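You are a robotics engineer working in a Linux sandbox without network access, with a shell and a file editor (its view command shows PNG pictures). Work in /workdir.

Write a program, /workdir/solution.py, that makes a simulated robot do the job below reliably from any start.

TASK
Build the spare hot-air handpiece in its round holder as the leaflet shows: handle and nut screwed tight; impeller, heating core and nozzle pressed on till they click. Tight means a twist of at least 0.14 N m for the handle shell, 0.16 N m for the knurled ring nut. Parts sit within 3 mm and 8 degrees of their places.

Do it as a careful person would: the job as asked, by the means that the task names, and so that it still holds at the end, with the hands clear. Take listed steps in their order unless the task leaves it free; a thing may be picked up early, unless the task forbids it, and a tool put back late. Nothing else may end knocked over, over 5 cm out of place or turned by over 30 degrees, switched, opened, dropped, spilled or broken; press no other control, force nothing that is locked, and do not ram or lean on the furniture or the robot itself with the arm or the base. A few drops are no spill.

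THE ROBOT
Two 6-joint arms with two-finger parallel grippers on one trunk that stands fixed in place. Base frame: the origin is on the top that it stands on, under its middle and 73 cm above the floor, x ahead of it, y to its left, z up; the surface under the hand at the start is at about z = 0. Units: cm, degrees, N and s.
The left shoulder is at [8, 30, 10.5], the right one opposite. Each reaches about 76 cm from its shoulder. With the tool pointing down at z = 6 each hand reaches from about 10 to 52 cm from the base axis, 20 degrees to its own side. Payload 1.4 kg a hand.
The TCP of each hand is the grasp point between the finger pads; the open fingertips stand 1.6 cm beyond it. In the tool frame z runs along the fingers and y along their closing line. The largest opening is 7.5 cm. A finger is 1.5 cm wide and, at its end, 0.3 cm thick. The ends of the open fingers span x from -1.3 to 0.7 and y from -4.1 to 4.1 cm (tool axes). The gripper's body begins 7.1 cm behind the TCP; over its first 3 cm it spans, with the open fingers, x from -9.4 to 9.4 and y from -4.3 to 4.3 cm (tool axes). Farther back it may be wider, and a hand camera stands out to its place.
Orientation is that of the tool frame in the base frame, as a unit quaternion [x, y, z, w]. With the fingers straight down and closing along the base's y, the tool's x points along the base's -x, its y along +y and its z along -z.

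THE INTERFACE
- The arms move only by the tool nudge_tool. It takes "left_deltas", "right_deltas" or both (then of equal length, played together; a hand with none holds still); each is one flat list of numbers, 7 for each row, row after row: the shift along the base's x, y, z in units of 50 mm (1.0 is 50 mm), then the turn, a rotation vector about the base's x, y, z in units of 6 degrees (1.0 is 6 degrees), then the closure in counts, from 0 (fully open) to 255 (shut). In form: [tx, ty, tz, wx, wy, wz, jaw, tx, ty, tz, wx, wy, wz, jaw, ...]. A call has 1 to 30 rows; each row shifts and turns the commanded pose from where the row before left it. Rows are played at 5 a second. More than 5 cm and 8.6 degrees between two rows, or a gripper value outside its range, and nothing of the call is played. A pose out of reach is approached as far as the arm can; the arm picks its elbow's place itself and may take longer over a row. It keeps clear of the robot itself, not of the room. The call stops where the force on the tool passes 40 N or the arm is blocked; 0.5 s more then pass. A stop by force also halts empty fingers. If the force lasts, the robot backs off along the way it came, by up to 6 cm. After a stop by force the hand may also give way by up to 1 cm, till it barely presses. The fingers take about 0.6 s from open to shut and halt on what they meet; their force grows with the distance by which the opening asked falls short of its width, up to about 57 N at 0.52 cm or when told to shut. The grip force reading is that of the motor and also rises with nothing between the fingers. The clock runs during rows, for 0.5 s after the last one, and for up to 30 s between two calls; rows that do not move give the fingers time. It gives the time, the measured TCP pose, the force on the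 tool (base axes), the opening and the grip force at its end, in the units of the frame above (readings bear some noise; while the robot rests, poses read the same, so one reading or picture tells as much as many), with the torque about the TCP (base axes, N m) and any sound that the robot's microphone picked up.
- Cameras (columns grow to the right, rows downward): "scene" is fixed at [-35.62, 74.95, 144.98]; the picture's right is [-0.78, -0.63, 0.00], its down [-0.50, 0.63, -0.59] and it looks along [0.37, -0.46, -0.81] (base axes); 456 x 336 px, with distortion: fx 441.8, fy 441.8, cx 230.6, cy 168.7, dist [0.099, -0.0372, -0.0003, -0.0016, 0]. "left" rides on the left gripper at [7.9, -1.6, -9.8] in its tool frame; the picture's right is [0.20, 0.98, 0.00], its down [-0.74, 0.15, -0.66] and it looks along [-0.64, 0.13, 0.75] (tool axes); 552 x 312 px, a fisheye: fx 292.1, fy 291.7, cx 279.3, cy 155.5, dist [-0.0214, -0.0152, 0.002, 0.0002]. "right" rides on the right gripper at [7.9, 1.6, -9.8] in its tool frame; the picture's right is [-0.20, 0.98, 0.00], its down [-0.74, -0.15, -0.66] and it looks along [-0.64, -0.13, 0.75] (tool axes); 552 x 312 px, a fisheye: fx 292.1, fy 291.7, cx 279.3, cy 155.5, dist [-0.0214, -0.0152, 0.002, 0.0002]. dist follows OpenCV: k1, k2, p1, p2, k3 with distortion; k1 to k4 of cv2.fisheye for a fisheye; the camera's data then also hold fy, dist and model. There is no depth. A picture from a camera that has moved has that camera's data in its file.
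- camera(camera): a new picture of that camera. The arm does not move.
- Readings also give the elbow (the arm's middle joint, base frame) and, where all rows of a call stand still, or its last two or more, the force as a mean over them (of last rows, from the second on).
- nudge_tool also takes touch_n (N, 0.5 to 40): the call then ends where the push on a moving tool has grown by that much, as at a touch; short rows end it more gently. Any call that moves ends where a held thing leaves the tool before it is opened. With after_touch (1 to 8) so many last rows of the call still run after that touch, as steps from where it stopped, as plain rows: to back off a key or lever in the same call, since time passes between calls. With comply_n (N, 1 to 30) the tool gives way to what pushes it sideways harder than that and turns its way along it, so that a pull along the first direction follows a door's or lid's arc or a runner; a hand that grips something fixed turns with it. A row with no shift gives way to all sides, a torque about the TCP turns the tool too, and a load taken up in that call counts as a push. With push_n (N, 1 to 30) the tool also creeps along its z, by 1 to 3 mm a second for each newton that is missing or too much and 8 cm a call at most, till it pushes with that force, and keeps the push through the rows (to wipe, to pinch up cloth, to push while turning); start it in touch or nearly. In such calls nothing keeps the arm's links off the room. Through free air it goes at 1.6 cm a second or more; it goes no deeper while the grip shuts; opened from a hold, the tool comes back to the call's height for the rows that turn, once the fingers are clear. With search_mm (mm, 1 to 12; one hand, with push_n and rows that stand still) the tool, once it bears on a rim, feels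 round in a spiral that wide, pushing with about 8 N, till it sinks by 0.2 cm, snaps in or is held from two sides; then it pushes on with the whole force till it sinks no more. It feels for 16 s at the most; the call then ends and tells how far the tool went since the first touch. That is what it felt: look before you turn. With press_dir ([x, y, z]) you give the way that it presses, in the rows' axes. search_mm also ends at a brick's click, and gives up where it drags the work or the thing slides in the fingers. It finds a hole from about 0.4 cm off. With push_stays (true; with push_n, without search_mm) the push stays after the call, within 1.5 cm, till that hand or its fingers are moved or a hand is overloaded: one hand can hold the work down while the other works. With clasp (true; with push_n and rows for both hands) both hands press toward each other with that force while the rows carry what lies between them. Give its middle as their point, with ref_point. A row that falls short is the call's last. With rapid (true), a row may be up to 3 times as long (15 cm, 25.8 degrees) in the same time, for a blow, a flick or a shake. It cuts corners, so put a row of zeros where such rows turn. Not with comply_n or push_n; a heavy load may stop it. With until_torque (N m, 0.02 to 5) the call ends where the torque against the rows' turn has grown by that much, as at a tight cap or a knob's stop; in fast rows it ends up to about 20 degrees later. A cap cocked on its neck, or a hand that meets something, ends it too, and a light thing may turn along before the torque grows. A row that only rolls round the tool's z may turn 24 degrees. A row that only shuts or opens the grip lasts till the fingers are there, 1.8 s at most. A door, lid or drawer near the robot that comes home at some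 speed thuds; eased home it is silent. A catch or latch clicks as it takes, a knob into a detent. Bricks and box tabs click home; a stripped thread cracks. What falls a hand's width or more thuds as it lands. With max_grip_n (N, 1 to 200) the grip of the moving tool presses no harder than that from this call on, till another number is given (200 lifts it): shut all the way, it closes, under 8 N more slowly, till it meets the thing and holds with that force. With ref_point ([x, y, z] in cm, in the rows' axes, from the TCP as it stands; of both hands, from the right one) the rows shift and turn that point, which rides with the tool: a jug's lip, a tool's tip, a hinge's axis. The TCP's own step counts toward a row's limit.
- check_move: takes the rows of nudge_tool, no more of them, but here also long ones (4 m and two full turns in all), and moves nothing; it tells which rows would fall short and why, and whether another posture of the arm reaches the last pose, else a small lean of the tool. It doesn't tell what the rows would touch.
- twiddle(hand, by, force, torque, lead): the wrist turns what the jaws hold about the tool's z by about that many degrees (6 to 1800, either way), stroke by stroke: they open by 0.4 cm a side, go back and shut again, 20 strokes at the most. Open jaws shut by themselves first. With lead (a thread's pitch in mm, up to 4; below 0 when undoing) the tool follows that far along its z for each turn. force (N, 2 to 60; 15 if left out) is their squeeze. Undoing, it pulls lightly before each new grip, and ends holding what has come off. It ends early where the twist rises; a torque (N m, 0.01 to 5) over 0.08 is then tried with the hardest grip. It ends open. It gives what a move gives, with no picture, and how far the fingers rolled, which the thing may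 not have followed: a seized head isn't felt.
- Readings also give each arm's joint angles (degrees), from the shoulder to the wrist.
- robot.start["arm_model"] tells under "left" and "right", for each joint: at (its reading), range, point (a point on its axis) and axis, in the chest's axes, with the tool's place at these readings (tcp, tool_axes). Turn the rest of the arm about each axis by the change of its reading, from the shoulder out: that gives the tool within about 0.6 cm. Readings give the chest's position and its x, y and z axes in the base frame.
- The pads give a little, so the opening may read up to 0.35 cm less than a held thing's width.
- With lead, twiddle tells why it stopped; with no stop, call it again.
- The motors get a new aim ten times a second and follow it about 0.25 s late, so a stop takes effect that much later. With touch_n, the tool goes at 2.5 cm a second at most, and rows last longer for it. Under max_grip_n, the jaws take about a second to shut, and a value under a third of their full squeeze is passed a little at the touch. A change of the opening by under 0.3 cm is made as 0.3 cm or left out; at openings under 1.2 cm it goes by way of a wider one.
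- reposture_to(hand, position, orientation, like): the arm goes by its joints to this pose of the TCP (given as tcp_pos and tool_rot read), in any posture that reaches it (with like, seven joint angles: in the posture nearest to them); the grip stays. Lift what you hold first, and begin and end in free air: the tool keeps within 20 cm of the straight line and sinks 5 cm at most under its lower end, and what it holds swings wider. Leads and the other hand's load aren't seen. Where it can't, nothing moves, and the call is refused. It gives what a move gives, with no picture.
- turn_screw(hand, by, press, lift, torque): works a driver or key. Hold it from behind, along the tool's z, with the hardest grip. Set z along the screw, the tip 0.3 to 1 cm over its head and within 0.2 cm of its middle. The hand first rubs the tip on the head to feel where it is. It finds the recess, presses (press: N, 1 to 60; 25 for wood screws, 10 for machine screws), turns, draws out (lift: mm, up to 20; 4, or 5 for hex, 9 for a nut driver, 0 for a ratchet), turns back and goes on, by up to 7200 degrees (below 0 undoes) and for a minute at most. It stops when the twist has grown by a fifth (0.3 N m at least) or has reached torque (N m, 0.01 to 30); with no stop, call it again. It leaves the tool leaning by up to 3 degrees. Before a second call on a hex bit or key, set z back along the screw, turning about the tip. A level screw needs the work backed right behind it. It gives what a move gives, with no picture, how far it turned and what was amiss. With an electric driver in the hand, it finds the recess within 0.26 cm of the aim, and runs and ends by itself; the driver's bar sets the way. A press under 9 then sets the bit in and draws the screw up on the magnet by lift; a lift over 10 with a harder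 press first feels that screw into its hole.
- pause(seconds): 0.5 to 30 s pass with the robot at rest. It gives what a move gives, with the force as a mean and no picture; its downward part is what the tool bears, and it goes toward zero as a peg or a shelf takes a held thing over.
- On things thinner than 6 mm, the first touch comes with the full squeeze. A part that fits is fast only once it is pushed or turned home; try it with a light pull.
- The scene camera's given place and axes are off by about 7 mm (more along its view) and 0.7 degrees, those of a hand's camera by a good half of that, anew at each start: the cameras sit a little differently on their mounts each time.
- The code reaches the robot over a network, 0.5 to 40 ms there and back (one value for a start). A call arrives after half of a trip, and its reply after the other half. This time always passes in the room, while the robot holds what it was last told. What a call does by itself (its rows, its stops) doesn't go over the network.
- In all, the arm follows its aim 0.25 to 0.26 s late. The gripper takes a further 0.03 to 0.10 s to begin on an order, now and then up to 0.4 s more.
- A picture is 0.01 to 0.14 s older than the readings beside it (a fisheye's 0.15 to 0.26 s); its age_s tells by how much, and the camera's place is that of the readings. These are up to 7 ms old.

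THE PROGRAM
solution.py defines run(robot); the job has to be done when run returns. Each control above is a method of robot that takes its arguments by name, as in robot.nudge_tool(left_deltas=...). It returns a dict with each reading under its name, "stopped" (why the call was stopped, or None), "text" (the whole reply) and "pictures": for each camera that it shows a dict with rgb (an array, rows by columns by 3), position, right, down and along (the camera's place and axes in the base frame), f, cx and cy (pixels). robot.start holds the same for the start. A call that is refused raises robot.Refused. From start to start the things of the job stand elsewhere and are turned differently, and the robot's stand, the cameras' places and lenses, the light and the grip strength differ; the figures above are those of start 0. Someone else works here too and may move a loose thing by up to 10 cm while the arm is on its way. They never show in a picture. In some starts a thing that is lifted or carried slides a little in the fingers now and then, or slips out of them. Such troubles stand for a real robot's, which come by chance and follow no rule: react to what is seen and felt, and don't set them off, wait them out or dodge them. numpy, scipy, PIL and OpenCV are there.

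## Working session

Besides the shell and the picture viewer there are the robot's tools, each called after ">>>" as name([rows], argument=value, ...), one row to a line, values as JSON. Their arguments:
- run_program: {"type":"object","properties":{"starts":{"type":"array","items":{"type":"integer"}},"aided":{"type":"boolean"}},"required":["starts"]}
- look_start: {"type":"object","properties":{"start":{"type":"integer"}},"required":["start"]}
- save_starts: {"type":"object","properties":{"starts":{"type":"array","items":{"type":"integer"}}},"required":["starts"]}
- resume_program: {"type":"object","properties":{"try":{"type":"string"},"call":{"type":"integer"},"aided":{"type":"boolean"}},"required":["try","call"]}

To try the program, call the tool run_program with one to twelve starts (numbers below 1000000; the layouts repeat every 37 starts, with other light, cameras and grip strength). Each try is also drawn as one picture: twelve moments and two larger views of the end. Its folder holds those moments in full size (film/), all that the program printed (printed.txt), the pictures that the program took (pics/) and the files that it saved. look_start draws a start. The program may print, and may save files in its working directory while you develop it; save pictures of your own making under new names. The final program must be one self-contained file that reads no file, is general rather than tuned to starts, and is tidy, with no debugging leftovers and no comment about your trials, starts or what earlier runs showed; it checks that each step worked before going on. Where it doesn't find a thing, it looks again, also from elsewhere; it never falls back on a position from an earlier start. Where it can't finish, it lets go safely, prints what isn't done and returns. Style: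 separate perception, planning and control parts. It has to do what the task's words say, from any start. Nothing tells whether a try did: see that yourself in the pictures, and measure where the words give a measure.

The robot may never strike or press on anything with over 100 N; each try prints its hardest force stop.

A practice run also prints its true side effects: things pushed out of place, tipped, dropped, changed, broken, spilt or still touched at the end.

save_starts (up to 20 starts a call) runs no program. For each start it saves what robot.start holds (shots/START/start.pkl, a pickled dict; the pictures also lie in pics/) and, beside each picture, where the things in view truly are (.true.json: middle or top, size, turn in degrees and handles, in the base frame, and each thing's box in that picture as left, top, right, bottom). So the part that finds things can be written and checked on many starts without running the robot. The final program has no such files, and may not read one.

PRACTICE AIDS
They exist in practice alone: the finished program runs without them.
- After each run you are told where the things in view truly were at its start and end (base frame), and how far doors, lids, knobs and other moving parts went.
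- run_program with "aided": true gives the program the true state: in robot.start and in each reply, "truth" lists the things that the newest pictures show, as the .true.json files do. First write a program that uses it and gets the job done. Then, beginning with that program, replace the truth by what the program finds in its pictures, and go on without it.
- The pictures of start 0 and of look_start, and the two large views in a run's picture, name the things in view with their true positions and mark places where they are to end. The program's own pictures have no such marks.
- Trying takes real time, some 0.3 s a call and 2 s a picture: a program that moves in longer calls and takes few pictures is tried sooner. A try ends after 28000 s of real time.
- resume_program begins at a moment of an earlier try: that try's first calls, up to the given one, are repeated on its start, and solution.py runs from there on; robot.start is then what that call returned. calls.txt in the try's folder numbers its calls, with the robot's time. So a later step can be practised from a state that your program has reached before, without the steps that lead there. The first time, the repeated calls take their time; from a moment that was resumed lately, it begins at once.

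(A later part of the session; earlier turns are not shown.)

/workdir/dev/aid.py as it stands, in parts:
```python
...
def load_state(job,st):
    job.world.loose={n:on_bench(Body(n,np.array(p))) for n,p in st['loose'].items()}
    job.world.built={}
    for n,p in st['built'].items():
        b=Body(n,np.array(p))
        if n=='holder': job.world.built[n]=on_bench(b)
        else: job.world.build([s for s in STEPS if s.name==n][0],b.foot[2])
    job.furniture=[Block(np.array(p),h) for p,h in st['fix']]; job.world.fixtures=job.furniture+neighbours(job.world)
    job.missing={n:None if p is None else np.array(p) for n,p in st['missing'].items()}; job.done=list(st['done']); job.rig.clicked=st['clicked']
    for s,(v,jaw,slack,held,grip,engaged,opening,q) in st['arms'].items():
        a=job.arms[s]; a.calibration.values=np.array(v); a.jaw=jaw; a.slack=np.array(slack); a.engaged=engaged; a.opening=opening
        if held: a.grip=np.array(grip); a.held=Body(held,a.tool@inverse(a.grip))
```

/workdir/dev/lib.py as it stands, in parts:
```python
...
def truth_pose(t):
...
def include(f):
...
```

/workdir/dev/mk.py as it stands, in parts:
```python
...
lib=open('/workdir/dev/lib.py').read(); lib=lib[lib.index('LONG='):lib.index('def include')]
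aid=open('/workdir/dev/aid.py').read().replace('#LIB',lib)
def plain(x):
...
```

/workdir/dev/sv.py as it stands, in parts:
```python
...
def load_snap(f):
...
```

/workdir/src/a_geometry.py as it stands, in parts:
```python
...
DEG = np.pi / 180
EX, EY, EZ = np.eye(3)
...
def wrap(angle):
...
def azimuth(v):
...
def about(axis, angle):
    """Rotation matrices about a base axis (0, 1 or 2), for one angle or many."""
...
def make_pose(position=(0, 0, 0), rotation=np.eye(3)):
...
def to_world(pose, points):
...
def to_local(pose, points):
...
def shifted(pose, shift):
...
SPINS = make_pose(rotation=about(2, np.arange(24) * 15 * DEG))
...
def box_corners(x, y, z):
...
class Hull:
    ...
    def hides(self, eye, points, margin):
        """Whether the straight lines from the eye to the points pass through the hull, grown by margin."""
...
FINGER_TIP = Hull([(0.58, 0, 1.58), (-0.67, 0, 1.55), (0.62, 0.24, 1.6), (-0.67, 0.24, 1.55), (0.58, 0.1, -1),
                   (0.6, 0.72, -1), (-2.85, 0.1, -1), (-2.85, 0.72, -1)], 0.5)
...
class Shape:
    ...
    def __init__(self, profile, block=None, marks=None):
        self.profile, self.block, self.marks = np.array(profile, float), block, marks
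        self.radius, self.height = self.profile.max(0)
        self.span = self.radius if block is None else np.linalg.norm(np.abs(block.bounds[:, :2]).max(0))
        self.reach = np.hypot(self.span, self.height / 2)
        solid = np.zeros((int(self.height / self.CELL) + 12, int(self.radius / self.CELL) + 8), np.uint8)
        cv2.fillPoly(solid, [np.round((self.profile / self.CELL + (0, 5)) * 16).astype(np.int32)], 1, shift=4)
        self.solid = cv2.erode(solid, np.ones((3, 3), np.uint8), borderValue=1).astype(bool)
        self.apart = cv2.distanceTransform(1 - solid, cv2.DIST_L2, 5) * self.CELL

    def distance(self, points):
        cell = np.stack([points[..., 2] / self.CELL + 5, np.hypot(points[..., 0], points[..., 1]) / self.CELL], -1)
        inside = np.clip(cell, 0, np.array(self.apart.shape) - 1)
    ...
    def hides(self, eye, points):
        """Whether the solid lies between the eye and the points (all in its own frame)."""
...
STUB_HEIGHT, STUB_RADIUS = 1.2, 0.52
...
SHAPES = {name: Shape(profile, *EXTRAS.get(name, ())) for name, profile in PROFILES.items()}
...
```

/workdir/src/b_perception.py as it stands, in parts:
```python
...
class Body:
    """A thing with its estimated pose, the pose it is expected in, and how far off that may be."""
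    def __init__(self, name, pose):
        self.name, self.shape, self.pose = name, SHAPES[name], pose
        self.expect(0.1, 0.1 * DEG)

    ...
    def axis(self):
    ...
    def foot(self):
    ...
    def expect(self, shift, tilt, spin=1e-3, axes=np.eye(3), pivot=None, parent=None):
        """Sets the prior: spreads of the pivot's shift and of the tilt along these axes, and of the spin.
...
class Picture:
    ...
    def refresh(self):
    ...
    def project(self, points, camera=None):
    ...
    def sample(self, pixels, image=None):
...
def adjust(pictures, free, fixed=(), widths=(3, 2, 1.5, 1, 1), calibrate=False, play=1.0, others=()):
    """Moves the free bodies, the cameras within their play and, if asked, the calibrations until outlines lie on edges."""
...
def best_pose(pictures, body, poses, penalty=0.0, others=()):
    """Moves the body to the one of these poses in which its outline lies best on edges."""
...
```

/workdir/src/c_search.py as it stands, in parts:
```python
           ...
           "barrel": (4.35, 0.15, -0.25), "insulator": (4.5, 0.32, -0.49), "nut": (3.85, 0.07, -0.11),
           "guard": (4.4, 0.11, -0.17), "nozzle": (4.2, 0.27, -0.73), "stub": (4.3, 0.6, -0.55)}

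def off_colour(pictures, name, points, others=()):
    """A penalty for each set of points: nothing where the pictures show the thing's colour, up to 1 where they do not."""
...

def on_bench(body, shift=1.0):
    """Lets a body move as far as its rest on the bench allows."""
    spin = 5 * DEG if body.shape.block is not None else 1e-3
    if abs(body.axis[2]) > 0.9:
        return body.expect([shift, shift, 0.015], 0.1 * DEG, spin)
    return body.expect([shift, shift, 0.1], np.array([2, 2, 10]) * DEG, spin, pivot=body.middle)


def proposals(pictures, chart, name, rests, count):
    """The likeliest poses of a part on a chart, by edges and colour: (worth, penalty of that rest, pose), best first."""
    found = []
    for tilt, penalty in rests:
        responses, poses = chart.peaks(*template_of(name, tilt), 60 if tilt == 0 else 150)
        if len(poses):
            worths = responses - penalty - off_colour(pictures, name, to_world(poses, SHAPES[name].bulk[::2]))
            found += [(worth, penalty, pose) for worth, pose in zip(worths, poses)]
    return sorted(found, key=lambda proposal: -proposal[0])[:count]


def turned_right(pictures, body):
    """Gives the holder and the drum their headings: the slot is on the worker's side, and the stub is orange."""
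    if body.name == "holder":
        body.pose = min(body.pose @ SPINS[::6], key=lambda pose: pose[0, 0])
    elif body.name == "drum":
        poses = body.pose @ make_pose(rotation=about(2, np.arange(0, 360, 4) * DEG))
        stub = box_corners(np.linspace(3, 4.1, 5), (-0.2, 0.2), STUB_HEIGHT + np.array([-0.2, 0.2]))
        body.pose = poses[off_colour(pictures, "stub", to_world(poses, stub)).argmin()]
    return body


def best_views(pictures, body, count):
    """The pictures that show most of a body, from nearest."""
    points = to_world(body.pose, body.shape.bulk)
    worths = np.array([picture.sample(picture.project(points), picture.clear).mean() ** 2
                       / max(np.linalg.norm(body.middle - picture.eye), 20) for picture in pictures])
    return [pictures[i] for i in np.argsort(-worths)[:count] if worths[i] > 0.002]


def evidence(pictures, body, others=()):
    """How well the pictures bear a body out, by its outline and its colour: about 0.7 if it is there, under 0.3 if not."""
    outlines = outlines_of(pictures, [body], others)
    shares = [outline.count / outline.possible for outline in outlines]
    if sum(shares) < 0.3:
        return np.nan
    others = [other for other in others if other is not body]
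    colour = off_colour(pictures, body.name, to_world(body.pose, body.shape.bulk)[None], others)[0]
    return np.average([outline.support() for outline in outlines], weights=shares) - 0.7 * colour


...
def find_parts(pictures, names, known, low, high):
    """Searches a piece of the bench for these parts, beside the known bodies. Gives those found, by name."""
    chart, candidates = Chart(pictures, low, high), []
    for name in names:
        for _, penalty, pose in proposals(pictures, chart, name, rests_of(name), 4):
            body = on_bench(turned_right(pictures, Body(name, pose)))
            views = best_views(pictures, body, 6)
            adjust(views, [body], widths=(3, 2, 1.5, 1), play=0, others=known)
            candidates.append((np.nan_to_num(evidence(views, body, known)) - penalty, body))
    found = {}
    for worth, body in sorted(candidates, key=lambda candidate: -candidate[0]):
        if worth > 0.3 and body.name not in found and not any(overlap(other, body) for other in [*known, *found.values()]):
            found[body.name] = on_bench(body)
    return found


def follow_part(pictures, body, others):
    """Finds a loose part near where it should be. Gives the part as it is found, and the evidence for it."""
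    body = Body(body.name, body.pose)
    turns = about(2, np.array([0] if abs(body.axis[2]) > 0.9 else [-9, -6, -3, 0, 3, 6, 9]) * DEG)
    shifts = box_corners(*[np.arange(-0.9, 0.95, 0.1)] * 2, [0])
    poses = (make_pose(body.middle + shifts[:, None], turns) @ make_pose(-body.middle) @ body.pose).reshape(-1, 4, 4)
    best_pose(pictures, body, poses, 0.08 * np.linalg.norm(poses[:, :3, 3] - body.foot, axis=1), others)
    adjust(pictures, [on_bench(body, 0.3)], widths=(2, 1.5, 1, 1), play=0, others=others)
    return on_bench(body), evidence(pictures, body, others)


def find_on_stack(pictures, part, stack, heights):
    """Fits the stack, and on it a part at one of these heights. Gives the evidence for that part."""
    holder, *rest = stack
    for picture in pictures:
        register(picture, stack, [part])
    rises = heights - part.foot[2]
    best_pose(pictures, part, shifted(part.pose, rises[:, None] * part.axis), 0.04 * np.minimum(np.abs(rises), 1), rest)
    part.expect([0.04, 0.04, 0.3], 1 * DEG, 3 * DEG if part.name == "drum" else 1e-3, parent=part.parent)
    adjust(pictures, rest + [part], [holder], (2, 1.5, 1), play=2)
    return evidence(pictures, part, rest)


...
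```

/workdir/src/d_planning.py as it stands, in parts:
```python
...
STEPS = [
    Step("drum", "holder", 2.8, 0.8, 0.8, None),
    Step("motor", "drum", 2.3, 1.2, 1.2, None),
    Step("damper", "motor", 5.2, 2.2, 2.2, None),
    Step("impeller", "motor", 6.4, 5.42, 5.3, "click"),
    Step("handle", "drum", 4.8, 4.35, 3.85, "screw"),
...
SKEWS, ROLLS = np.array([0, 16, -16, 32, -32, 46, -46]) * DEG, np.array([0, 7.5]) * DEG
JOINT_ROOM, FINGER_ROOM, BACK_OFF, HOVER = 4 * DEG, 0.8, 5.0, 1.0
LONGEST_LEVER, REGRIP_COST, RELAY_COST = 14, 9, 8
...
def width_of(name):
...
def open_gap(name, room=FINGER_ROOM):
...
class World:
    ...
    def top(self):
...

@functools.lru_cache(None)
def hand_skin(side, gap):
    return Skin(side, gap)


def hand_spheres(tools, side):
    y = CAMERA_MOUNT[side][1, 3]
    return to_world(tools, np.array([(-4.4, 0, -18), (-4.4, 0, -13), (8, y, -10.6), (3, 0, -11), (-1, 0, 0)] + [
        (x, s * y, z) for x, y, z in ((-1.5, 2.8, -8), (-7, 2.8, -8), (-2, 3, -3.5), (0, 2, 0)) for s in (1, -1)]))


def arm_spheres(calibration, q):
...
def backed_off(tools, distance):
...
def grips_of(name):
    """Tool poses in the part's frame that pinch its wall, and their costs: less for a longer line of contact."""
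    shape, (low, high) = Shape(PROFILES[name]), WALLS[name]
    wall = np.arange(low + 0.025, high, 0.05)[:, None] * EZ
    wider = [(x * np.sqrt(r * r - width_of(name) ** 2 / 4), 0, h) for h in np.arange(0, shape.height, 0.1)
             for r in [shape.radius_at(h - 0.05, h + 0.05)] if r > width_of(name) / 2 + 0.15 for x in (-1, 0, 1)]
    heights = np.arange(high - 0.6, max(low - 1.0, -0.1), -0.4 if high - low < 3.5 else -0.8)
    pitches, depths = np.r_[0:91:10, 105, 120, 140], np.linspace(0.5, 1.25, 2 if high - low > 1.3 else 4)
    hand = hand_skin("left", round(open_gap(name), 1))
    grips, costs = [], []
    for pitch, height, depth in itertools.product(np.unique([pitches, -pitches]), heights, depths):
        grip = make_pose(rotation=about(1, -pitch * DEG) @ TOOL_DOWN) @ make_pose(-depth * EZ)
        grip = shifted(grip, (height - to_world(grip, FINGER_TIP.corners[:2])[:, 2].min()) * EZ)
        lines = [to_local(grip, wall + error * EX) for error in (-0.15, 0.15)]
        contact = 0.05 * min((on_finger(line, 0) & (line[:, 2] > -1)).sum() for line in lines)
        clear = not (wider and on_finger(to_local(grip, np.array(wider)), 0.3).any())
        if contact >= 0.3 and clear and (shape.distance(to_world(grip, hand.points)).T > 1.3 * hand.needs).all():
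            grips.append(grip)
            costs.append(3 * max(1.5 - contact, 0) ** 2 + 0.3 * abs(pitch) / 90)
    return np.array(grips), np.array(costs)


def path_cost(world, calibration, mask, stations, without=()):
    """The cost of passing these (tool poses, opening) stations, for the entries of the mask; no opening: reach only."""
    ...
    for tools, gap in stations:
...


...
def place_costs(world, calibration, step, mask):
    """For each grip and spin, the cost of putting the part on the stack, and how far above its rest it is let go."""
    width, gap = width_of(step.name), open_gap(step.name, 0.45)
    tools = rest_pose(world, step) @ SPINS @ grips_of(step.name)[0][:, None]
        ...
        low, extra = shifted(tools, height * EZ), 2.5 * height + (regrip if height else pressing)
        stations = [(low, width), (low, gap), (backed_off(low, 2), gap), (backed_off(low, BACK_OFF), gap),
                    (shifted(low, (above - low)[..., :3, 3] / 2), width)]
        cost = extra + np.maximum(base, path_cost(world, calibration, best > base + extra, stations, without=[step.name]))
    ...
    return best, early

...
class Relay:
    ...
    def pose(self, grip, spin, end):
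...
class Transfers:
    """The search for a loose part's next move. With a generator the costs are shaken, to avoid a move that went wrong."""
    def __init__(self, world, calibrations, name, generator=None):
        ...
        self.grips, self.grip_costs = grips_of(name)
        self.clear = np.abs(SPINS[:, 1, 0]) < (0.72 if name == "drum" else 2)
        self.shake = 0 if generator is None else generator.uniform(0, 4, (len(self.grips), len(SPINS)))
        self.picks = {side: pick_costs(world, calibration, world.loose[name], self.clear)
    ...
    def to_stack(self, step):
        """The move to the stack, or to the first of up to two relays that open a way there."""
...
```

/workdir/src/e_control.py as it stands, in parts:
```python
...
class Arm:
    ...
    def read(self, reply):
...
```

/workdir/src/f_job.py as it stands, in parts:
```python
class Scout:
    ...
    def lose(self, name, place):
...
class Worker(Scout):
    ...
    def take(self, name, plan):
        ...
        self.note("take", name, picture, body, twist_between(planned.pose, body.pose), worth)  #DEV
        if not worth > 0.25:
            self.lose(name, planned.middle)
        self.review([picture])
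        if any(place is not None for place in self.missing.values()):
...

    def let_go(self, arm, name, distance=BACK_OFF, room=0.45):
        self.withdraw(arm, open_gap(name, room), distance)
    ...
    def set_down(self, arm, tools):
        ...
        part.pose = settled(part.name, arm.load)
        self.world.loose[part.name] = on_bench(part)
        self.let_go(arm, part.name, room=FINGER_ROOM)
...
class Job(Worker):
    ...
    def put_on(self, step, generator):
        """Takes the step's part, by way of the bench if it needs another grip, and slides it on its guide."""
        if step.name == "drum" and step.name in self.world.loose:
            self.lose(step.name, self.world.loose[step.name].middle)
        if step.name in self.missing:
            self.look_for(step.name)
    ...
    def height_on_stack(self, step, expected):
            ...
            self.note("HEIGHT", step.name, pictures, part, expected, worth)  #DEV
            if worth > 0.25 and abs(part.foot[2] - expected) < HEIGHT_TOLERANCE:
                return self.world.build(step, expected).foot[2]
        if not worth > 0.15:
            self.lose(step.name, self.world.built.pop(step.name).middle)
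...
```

```bash
cd /workdir; grep -h -B2 "out of reach" runs/030_start*/log.txt | cut -c1-330 | head -8; python - <<'E'
s=open('src/a_geometry.py').read()
s=s.replace('''        self.apart = cv2.distanceTransform(1 - solid, cv2.DIST_L2, 5) * self.CELL

    def distance(self, points):
''','''        deep = int((self.height - 0.45) / self.CELL) + 5
        solid[:deep] = np.maximum.accumulate(solid[:deep, ::-1], 1)[:, ::-1]
        self.apart = cv2.distanceTransform(1 - solid, cv2.DIST_L2, 5) * self.CELL

    def distance(self, points):
        """How far points are from the part. Its hollows count as solid, except just inside the top."""
''')
open('src/a_geometry.py','w').write(s)

s=open('src/c_search.py').read()
a=s.index('def on_bench'); b=s.index('def proposals')
s=s[:a]+'''def on_bench(body, doubt=1.0):
    """Lets a body move as far as its rest on the bench allows; doubt is how far off its place may be."""
    spin, body.doubt = 5 * DEG if body.shape.block is not None else 1e-3, doubt
    if abs(body.axis[2]) > 0.9:
        return body.expect([doubt, doubt, 0.015], 0.1 * DEG, spin)
    return body.expect([doubt, doubt, 0.03], np.array([0.5, 0.5, 10]) * DEG, spin, pivot=body.middle)


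'''+s[b:]
a=s.index('    elif body.name == "drum":'); b=s.index('def best_views')
s=s[:a]+'''    elif body.name == "drum":
        poses = body.pose @ make_pose(rotation=about(2, np.arange(0, 360, 4) * DEG))
        doubts = stub_doubts(pictures, body, poses)
        body.pose = poses[sum(np.roll(doubts, k) / (2 + abs(k)) for k in range(-4, 5)).argmin()]
    return body


def stub_doubts(pictures, drum, poses):
    """For poses of the drum that differ in their spin: near 0 where the stub shows, 0.12 where it would be hidden, else more."""
    points = to_world(poses, box_corners(np.linspace(3, 4.1, 5), (-0.2, 0.2), STUB_HEIGHT + np.array([-0.2, 0.2])))
    middles, hidden = points.mean(1), True
    for picture in pictures:
        hidden &= (drum.shape.hides(to_local(drum.pose, picture.eye), to_local(drum.pose, middles))
                   | (picture.sample(picture.project(middles), picture.clear) < 0.5))
    return np.where(hidden, 0.12, off_colour(pictures, "stub", points, [drum])) + (middles[:, 2] < 0.3)


'''+s[b:]
s=s.replace('"stub": (4.3, 0.6, -0.55)','"stub": (4.4, 0.62, -0.6)')
s=s.replace('def evidence(pictures, body, others=()):','def evidence(pictures, body, others=(), by_colour=0.7):').replace("weights=shares) - 0.7 * colour","weights=shares) - by_colour * colour")
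s=s.replace("return evidence(pictures, part, rest)","return evidence(pictures, part, rest, 0.25)")
s=s.replace("found[body.name] = on_bench(body)","found[body.name] = on_bench(body, 0.2)")
a=s.index('def follow_part'); b=s.index('def find_on_stack')
s=s[:a]+'''def follow_part(pictures, expected, others):
    """Finds a loose part near where it is expected. Gives the part as it is found, and the evidence for it."""
    body, doubt = on_bench(Body(expected.name, expected.pose), expected.doubt), expected.doubt
    turns = about(2, np.array([0] if abs(body.axis[2]) > 0.9 else range(-3, 4)) * 8 * DEG * doubt)
    shifts = box_corners(*[np.linspace(-2.4, 2.4, 19) * doubt] * 2, [0])
    poses = (make_pose(body.middle + shifts[:, None], turns) @ make_pose(-body.middle) @ body.pose).reshape(-1, 4, 4)
    best_pose(pictures, body, poses, 0.015 * np.linalg.norm(poses[:, :3, 3] - body.foot, axis=1) ** 2 / doubt ** 2, others)
    adjust(pictures, [body], widths=(2, 1.5, 1, 1), play=1.5, others=others)
    return on_bench(body, 0.25), evidence(pictures, body, others)


'''+s[b:]
open('src/c_search.py','w').write(s)

s=open('src/b_perception.py').read()
s=s.replace("self.name, self.shape, self.pose = name, SHAPES[name], pose\n","self.name, self.shape, self.pose, self.doubt = name, SHAPES[name], pose, 0.1\n")
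open('src/b_perception.py','w').write(s)

s=open('src/d_planning.py').read()
s=s.replace("JOINT_ROOM, FINGER_ROOM, BACK_OFF, HOVER = 4 * DEG, 0.8, 5.0, 1.0","JOINT_ROOM, FINGER_ROOM, RELEASE_ROOM, BACK_OFF, HOVER = 4 * DEG, 0.8, 0.35, 5.0, 1.0")
s=s.replace("open_gap(step.name, 0.45)","open_gap(step.name, RELEASE_ROOM)")
s=s.replace("-0.4 if high - low < 3.5 else -0.8","-0.4 if high - low < 4.5 else -0.8")
s=s.replace("stations = [(low, width), (low, gap), (backed_off(low, 2), gap), (backed_off(low, BACK_OFF), gap),\n                    (shifted(low, (above - low)[..., :3, 3] / 2), width)]",
"stations = [(low, width), (shifted(low, -0.25 * EZ), gap), (backed_off(low, 2), gap), (backed_off(low, BACK_OFF), gap),\n                    (shifted(low, (above - low)[..., :3, 3] / 2), width)]")
s=s.replace('''def path_cost(''','''@functools.lru_cache(None)
def clear_grips(name):
    """For each grip and spin, whether the hand keeps clear of what stands out from the part."""
    block, tools = SHAPES[name].block, SPINS @ grips_of(name)[0][:, None]
    if block is None:
        return np.ones(tools.shape[:2], bool)
    points = np.vstack([hand_skin("left", round(gap, 1)).points.reshape(-1, 3) for gap in (width_of(name), open_gap(name))])
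    return np.array([block.distance(to_world(row, points)).min(1) > 0.7 for row in tools])


def path_cost(''')
s=s.replace('''        self.clear = np.abs(SPINS[:, 1, 0]) < (0.72 if name == "drum" else 2)
''','''        self.clear = clear_grips(name)
''')
open('src/d_planning.py','w').write(s)

s=open('src/f_job.py').read()
s=s.replace("room=0.45)","room=RELEASE_ROOM)").replace("= on_bench(part)","= on_bench(part, 0.45)")
s=s.replace('''        if step.name == "drum" and step.name in self.world.loose:
            self.lose(step.name, self.world.loose[step.name].middle)
''','')
s=s.replace('''        if not worth > 0.25:
            self.lose(name, planned.middle)
''','''        if not worth > 0.25 or name == "drum" and stub_doubts([picture], body, body.pose[None]) > 0.25:
            self.lose(name, planned.middle)
''')
s=s.replace("if worth > 0.25 and abs(part.foot[2]","if worth > 0.33 and abs(part.foot[2]").replace("if not worth > 0.15:","if not worth > 0.22:")
open('src/f_job.py','w').write(s)
s=open('dev/aid.py').read().replace("job.world.loose={n:on_bench(Body(n,np.array(p)))","job.world.loose={n:on_bench(Body(n,np.array(p)),0.25)"); open('dev/aid.py','w').write(s)
E
export OMP_NUM_THREADS=1 OPENBLAS_NUM_THREADS=1; cat > dev/t12.py <<'E'
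exec(open('/workdir/dev/lib.py').read()); include('sv.py')
def err(st,b):
    t=st['truth'][b.name]; T=truth_pose(t); return (b.middle-T[:3,3]-T[:3,2]*b.shape.height/2)*10, wrap(azimuth(b.pose[:3,0])-azimuth(T[:3,0]))/DEG
print(clear_grips('drum').mean(0))
for k in (0,1,2,4,5,7):
    st,cal,pics,W=load_snap('runs/030_start%d/s*_survey.pkl'%k); b=W.loose['drum']; turned_right(pics,b); e=err(st,b)[1]
    sv=dict(W.loose)
    st,cal,pics,W=load_snap('runs/030_start%d/s*_found_drum.pkl'%k); b=W.loose['drum']; turned_right(pics,b); e2=err(st,b)[1]
    print(k,'yaw err %.0f %.0f'%(e,e2), 'stub',stub_doubts(pics,b,b.pose@SPINS[::4]))
    st,cal,pics,W=load_snap('runs/030_start%d/s*_done_drum.pkl'%k) if k!=5 else (None,)*4
    if st:
        p=Transfers(W,cal,'motor').to_stack(STEPS[1]); print('   motor',p.cost,p.early,to_world(p.goal@p.grip,FINGER_TIP.corners[:2])[:,2]+p.early)
    if k==2:
        for f in sorted(glob.glob('runs/030_start2/s*_take_*')):
            st,cal,pics,W=load_snap(f); n=st['body'][0]
            if n in W.loose:
                pics[0].play=np.zeros(6); pics[0].refresh(); b,w=follow_part(pics,sv[n],[o for o in W.bodies if o.name!=n]); print('  ',n,err(st,sv[n])[0],err(st,b)[0],'%.2f'%w,pics[0].play*np.r_[10,10,10,57,57,57])
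E
python dev/t12.py
```

```text
339 t=478 w=384 gripped 2.98 3.12 [-0.4  0.6  0.8  0.1 -0.1 -0. ]
342 t=480 w=386 slid [ 1.4 -0.2 -3.   0.2  4.3 -0.8]
   [call 352 t=489] {}  | right hand out of reach, approached as far as the arm can: row 1 (row 1: the arm can't take that pose from this posture; short by 0.0 cm and 3.0 degrees)
--
629 t=808 w=561 gripped 2.98 3.12 [-0.4 -0.7 -2.6 -0.2 -0.  -0.1]
632 t=811 w=563 slid [ 2.6 -0.3 -3.7  0.   4.9 -0.1]
   [call 642 t=820] {}  | right hand out of reach, approached as far as the arm can: row 1 (row 1: the arm can't take that pose from this posture; short by 0.0 cm and 3.0 degrees)
--
[1.   1.   0.67 0.39 0.13 0.06 0.06 0.08 0.17 0.61 0.81 1.   1.   1.   0.81 0.61 0.17 0.08 0.06 0.06 0.13 0.39 0.67 1.  ]
0 yaw err 0 3 stub [0.01 0.18 0.32 0.19 0.22 0.18]
   motor 4.5537005703897755 0.6 [5.11 5.36]
1 yaw err 1 1 stub [0.01 0.63 0.57 0.6  0.56 0.6 ]
   motor 4.233248966816337 0.3 [4.83 4.86]
2 yaw err 1 1 stub [0.05 0.23 0.41 0.59 0.6  0.59]
   motor 4.386594032934095 0.3 [4.83 5.08]
   drum [ 4.69 -1.48  0.07] [ 3.68 -0.99  0.08] 0.59 [ 0.14 -0.07 -0.15  0.14 -0.1  -0.01]
   motor [ 5.28 -0.85 -0.03] [ 5.1  -1.04 -0.03] 0.57 [ 0.02  0.02 -0.01 -0.06  0.15  0.  ]
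   damper [ 5.09 -1.53 -0.15] [ 4.95 -1.24 -0.14] 0.51 [ 0.02 -0.04 -0.23 -0.08  0.06 -0.  ]
   impeller [ 4.69 -1.51 -0.13] [ 4.75 -0.94 -0.13] 0.75 [-0.01 -0.08 -0.05 -0.03  0.02 -0.01]
   handle [ 4.66 -1.44  0.25] [ 4.81 -2.78  0.26] 0.65 [-0.02  0.19 -0.02  0.02  0.    0.  ]
   handle [ 4.66 -1.44  0.25] [ 5.27 -2.74  0.27] 0.58 [-0.09  0.18 -0.11  0.02  0.02  0.  ]
   sleeve [ 5.47 -0.92  0.05] [ 5.66 -0.43  0.06] 0.54 [-0.03 -0.07 -0.12 -0.04 -0.06 -0.01]
   trim [ 4.45 -0.5  -0.02] [ 3.63  0.14 -0.02] 0.38 [ 0.11 -0.09 -0.11 -0.01 -0.03 -0.02]
   core [ 4.71 -1.55 -0.45] [ 4.01 -1.12 -0.45] 0.75 [ 0.1  -0.06 -0.    0.    0.   -0.  ]
   mica [ 4.43 -1.91 -0.07] [ 4.74 -2.56 -0.06] 0.72 [-0.05  0.09 -0.16  0.05  0.11 -0.  ]
   barrel [ 3.36 -1.64 -0.02] [ 3.26 -2.34 -0.01] 0.64 [ 0.01  0.1  -0.18  0.15  0.14 -0.01]
   insulator [ 4.09 -1.95  0.23] [ 4.76 -1.94  0.23] 0.41 [-0.1  -0.   -0.05  0.18  0.04 -0.01]
   nut [ 3.99 -1.88 -0.48] [ 4.6  -2.06 -0.47] 0.48 [-0.09  0.03 -0.17  0.06 -0.09 -0.01]
   guard [ 4.37 -1.93  0.11] [ 4.64 -3.28  0.12] 0.59 [-0.04  0.19 -0.41 -0.16  0.11 -0.01]
   nozzle [ 4.44 -1.89 -0.43] [ 7.58 -2.64 -0.27] 0.60 [-0.44  0.11 -0.98 -0.05  0.22  0.05]
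   nozzle [ 4.44 -1.89 -0.43] [ 8.32 -4.51 -0.23] 0.48 [-0.55  0.37 -1.21 -0.04  0.25  0.09]
   nozzle [155.44 103.11  -8.43] [155.18 103.85  -8.46] -0.37 [ 0.04 -0.1   0.22 -0.01 -0.06 -0.02]
4 yaw err -1 4 stub [0.03 0.33 0.23 0.25 0.25 0.37]
   motor 3.59978550849611 0.3 [4.85 4.88]
5 yaw err -4 94 stub [0.22 0.32 0.28 0.24 0.36 0.38]
7 yaw err 2 2 stub [0.06 0.3  0.31 0.3  0.31 0.4 ]
   motor 3.781939782729747 0.3 [4.83 4.86]
```

```bash
cd /workdir; ls; wc -l src/*.py dev/*.py; ls runs | tail -20
```

```text
dev
pics
runs
shots
solution.py
src
start0
view
   438 src/a_geometry.py
   430 src/b_perception.py
   303 src/c_search.py
   592 src/d_planning.py
   175 src/e_control.py
   531 src/f_job.py
    88 dev/aid.py
    35 dev/ba1.py
    31 dev/base.py
    40 dev/base2.py
    14 dev/c1.py
    12 dev/cam.py
    14 dev/crops.py
    12 dev/e1.py
    23 dev/e2.py
    27 dev/err1.py
    29 dev/fing.py
    14 dev/fing2.py
    46 dev/fing3.py
   161 dev/fit0.py
    11 dev/full.py
    13 dev/h1.py
    18 dev/k1.py
    34 dev/kin.py
    16 dev/leaf.py
    39 dev/lib.py
   119 dev/m0.py
    47 dev/m1.py
    17 dev/m2.py
    19 dev/m3.py
    13 dev/mk.py
     5 dev/mont.py
    44 dev/p1.py
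    16 dev/p2.py
    12 dev/p3.py
    14 dev/p4.py
    14 dev/p5.py
    25 dev/sc1.py
    16 dev/sc2.py
    18 dev/sc3.py
    24 dev/sh1.py
    51 dev/sh2.py
    13 dev/show.py
    42 dev/sv.py
    24 dev/t.py
    55 dev/t1.py
     8 dev/t10.py
    27 dev/t11.py
    17 dev/t12.py
    22 dev/t2.py
    21 dev/t3.py
    12 dev/t4.py
     9 dev/t5.py
    22 dev/t6.py
     9 dev/t7.py
     6 dev/t8.py
    11 dev/t9.py
    11 dev/tab.py
     9 dev/v1.py
    19 dev/v2.py
  3937 total
027_start4
027_start7
028_start1
028_start7
029_start0
029_start10
029_start12
029_start14
029_start16
029_start2
029_start3
029_start4
029_start5
029_start8
030_start0
030_start1
030_start2
030_start4
030_start5
030_start7
```

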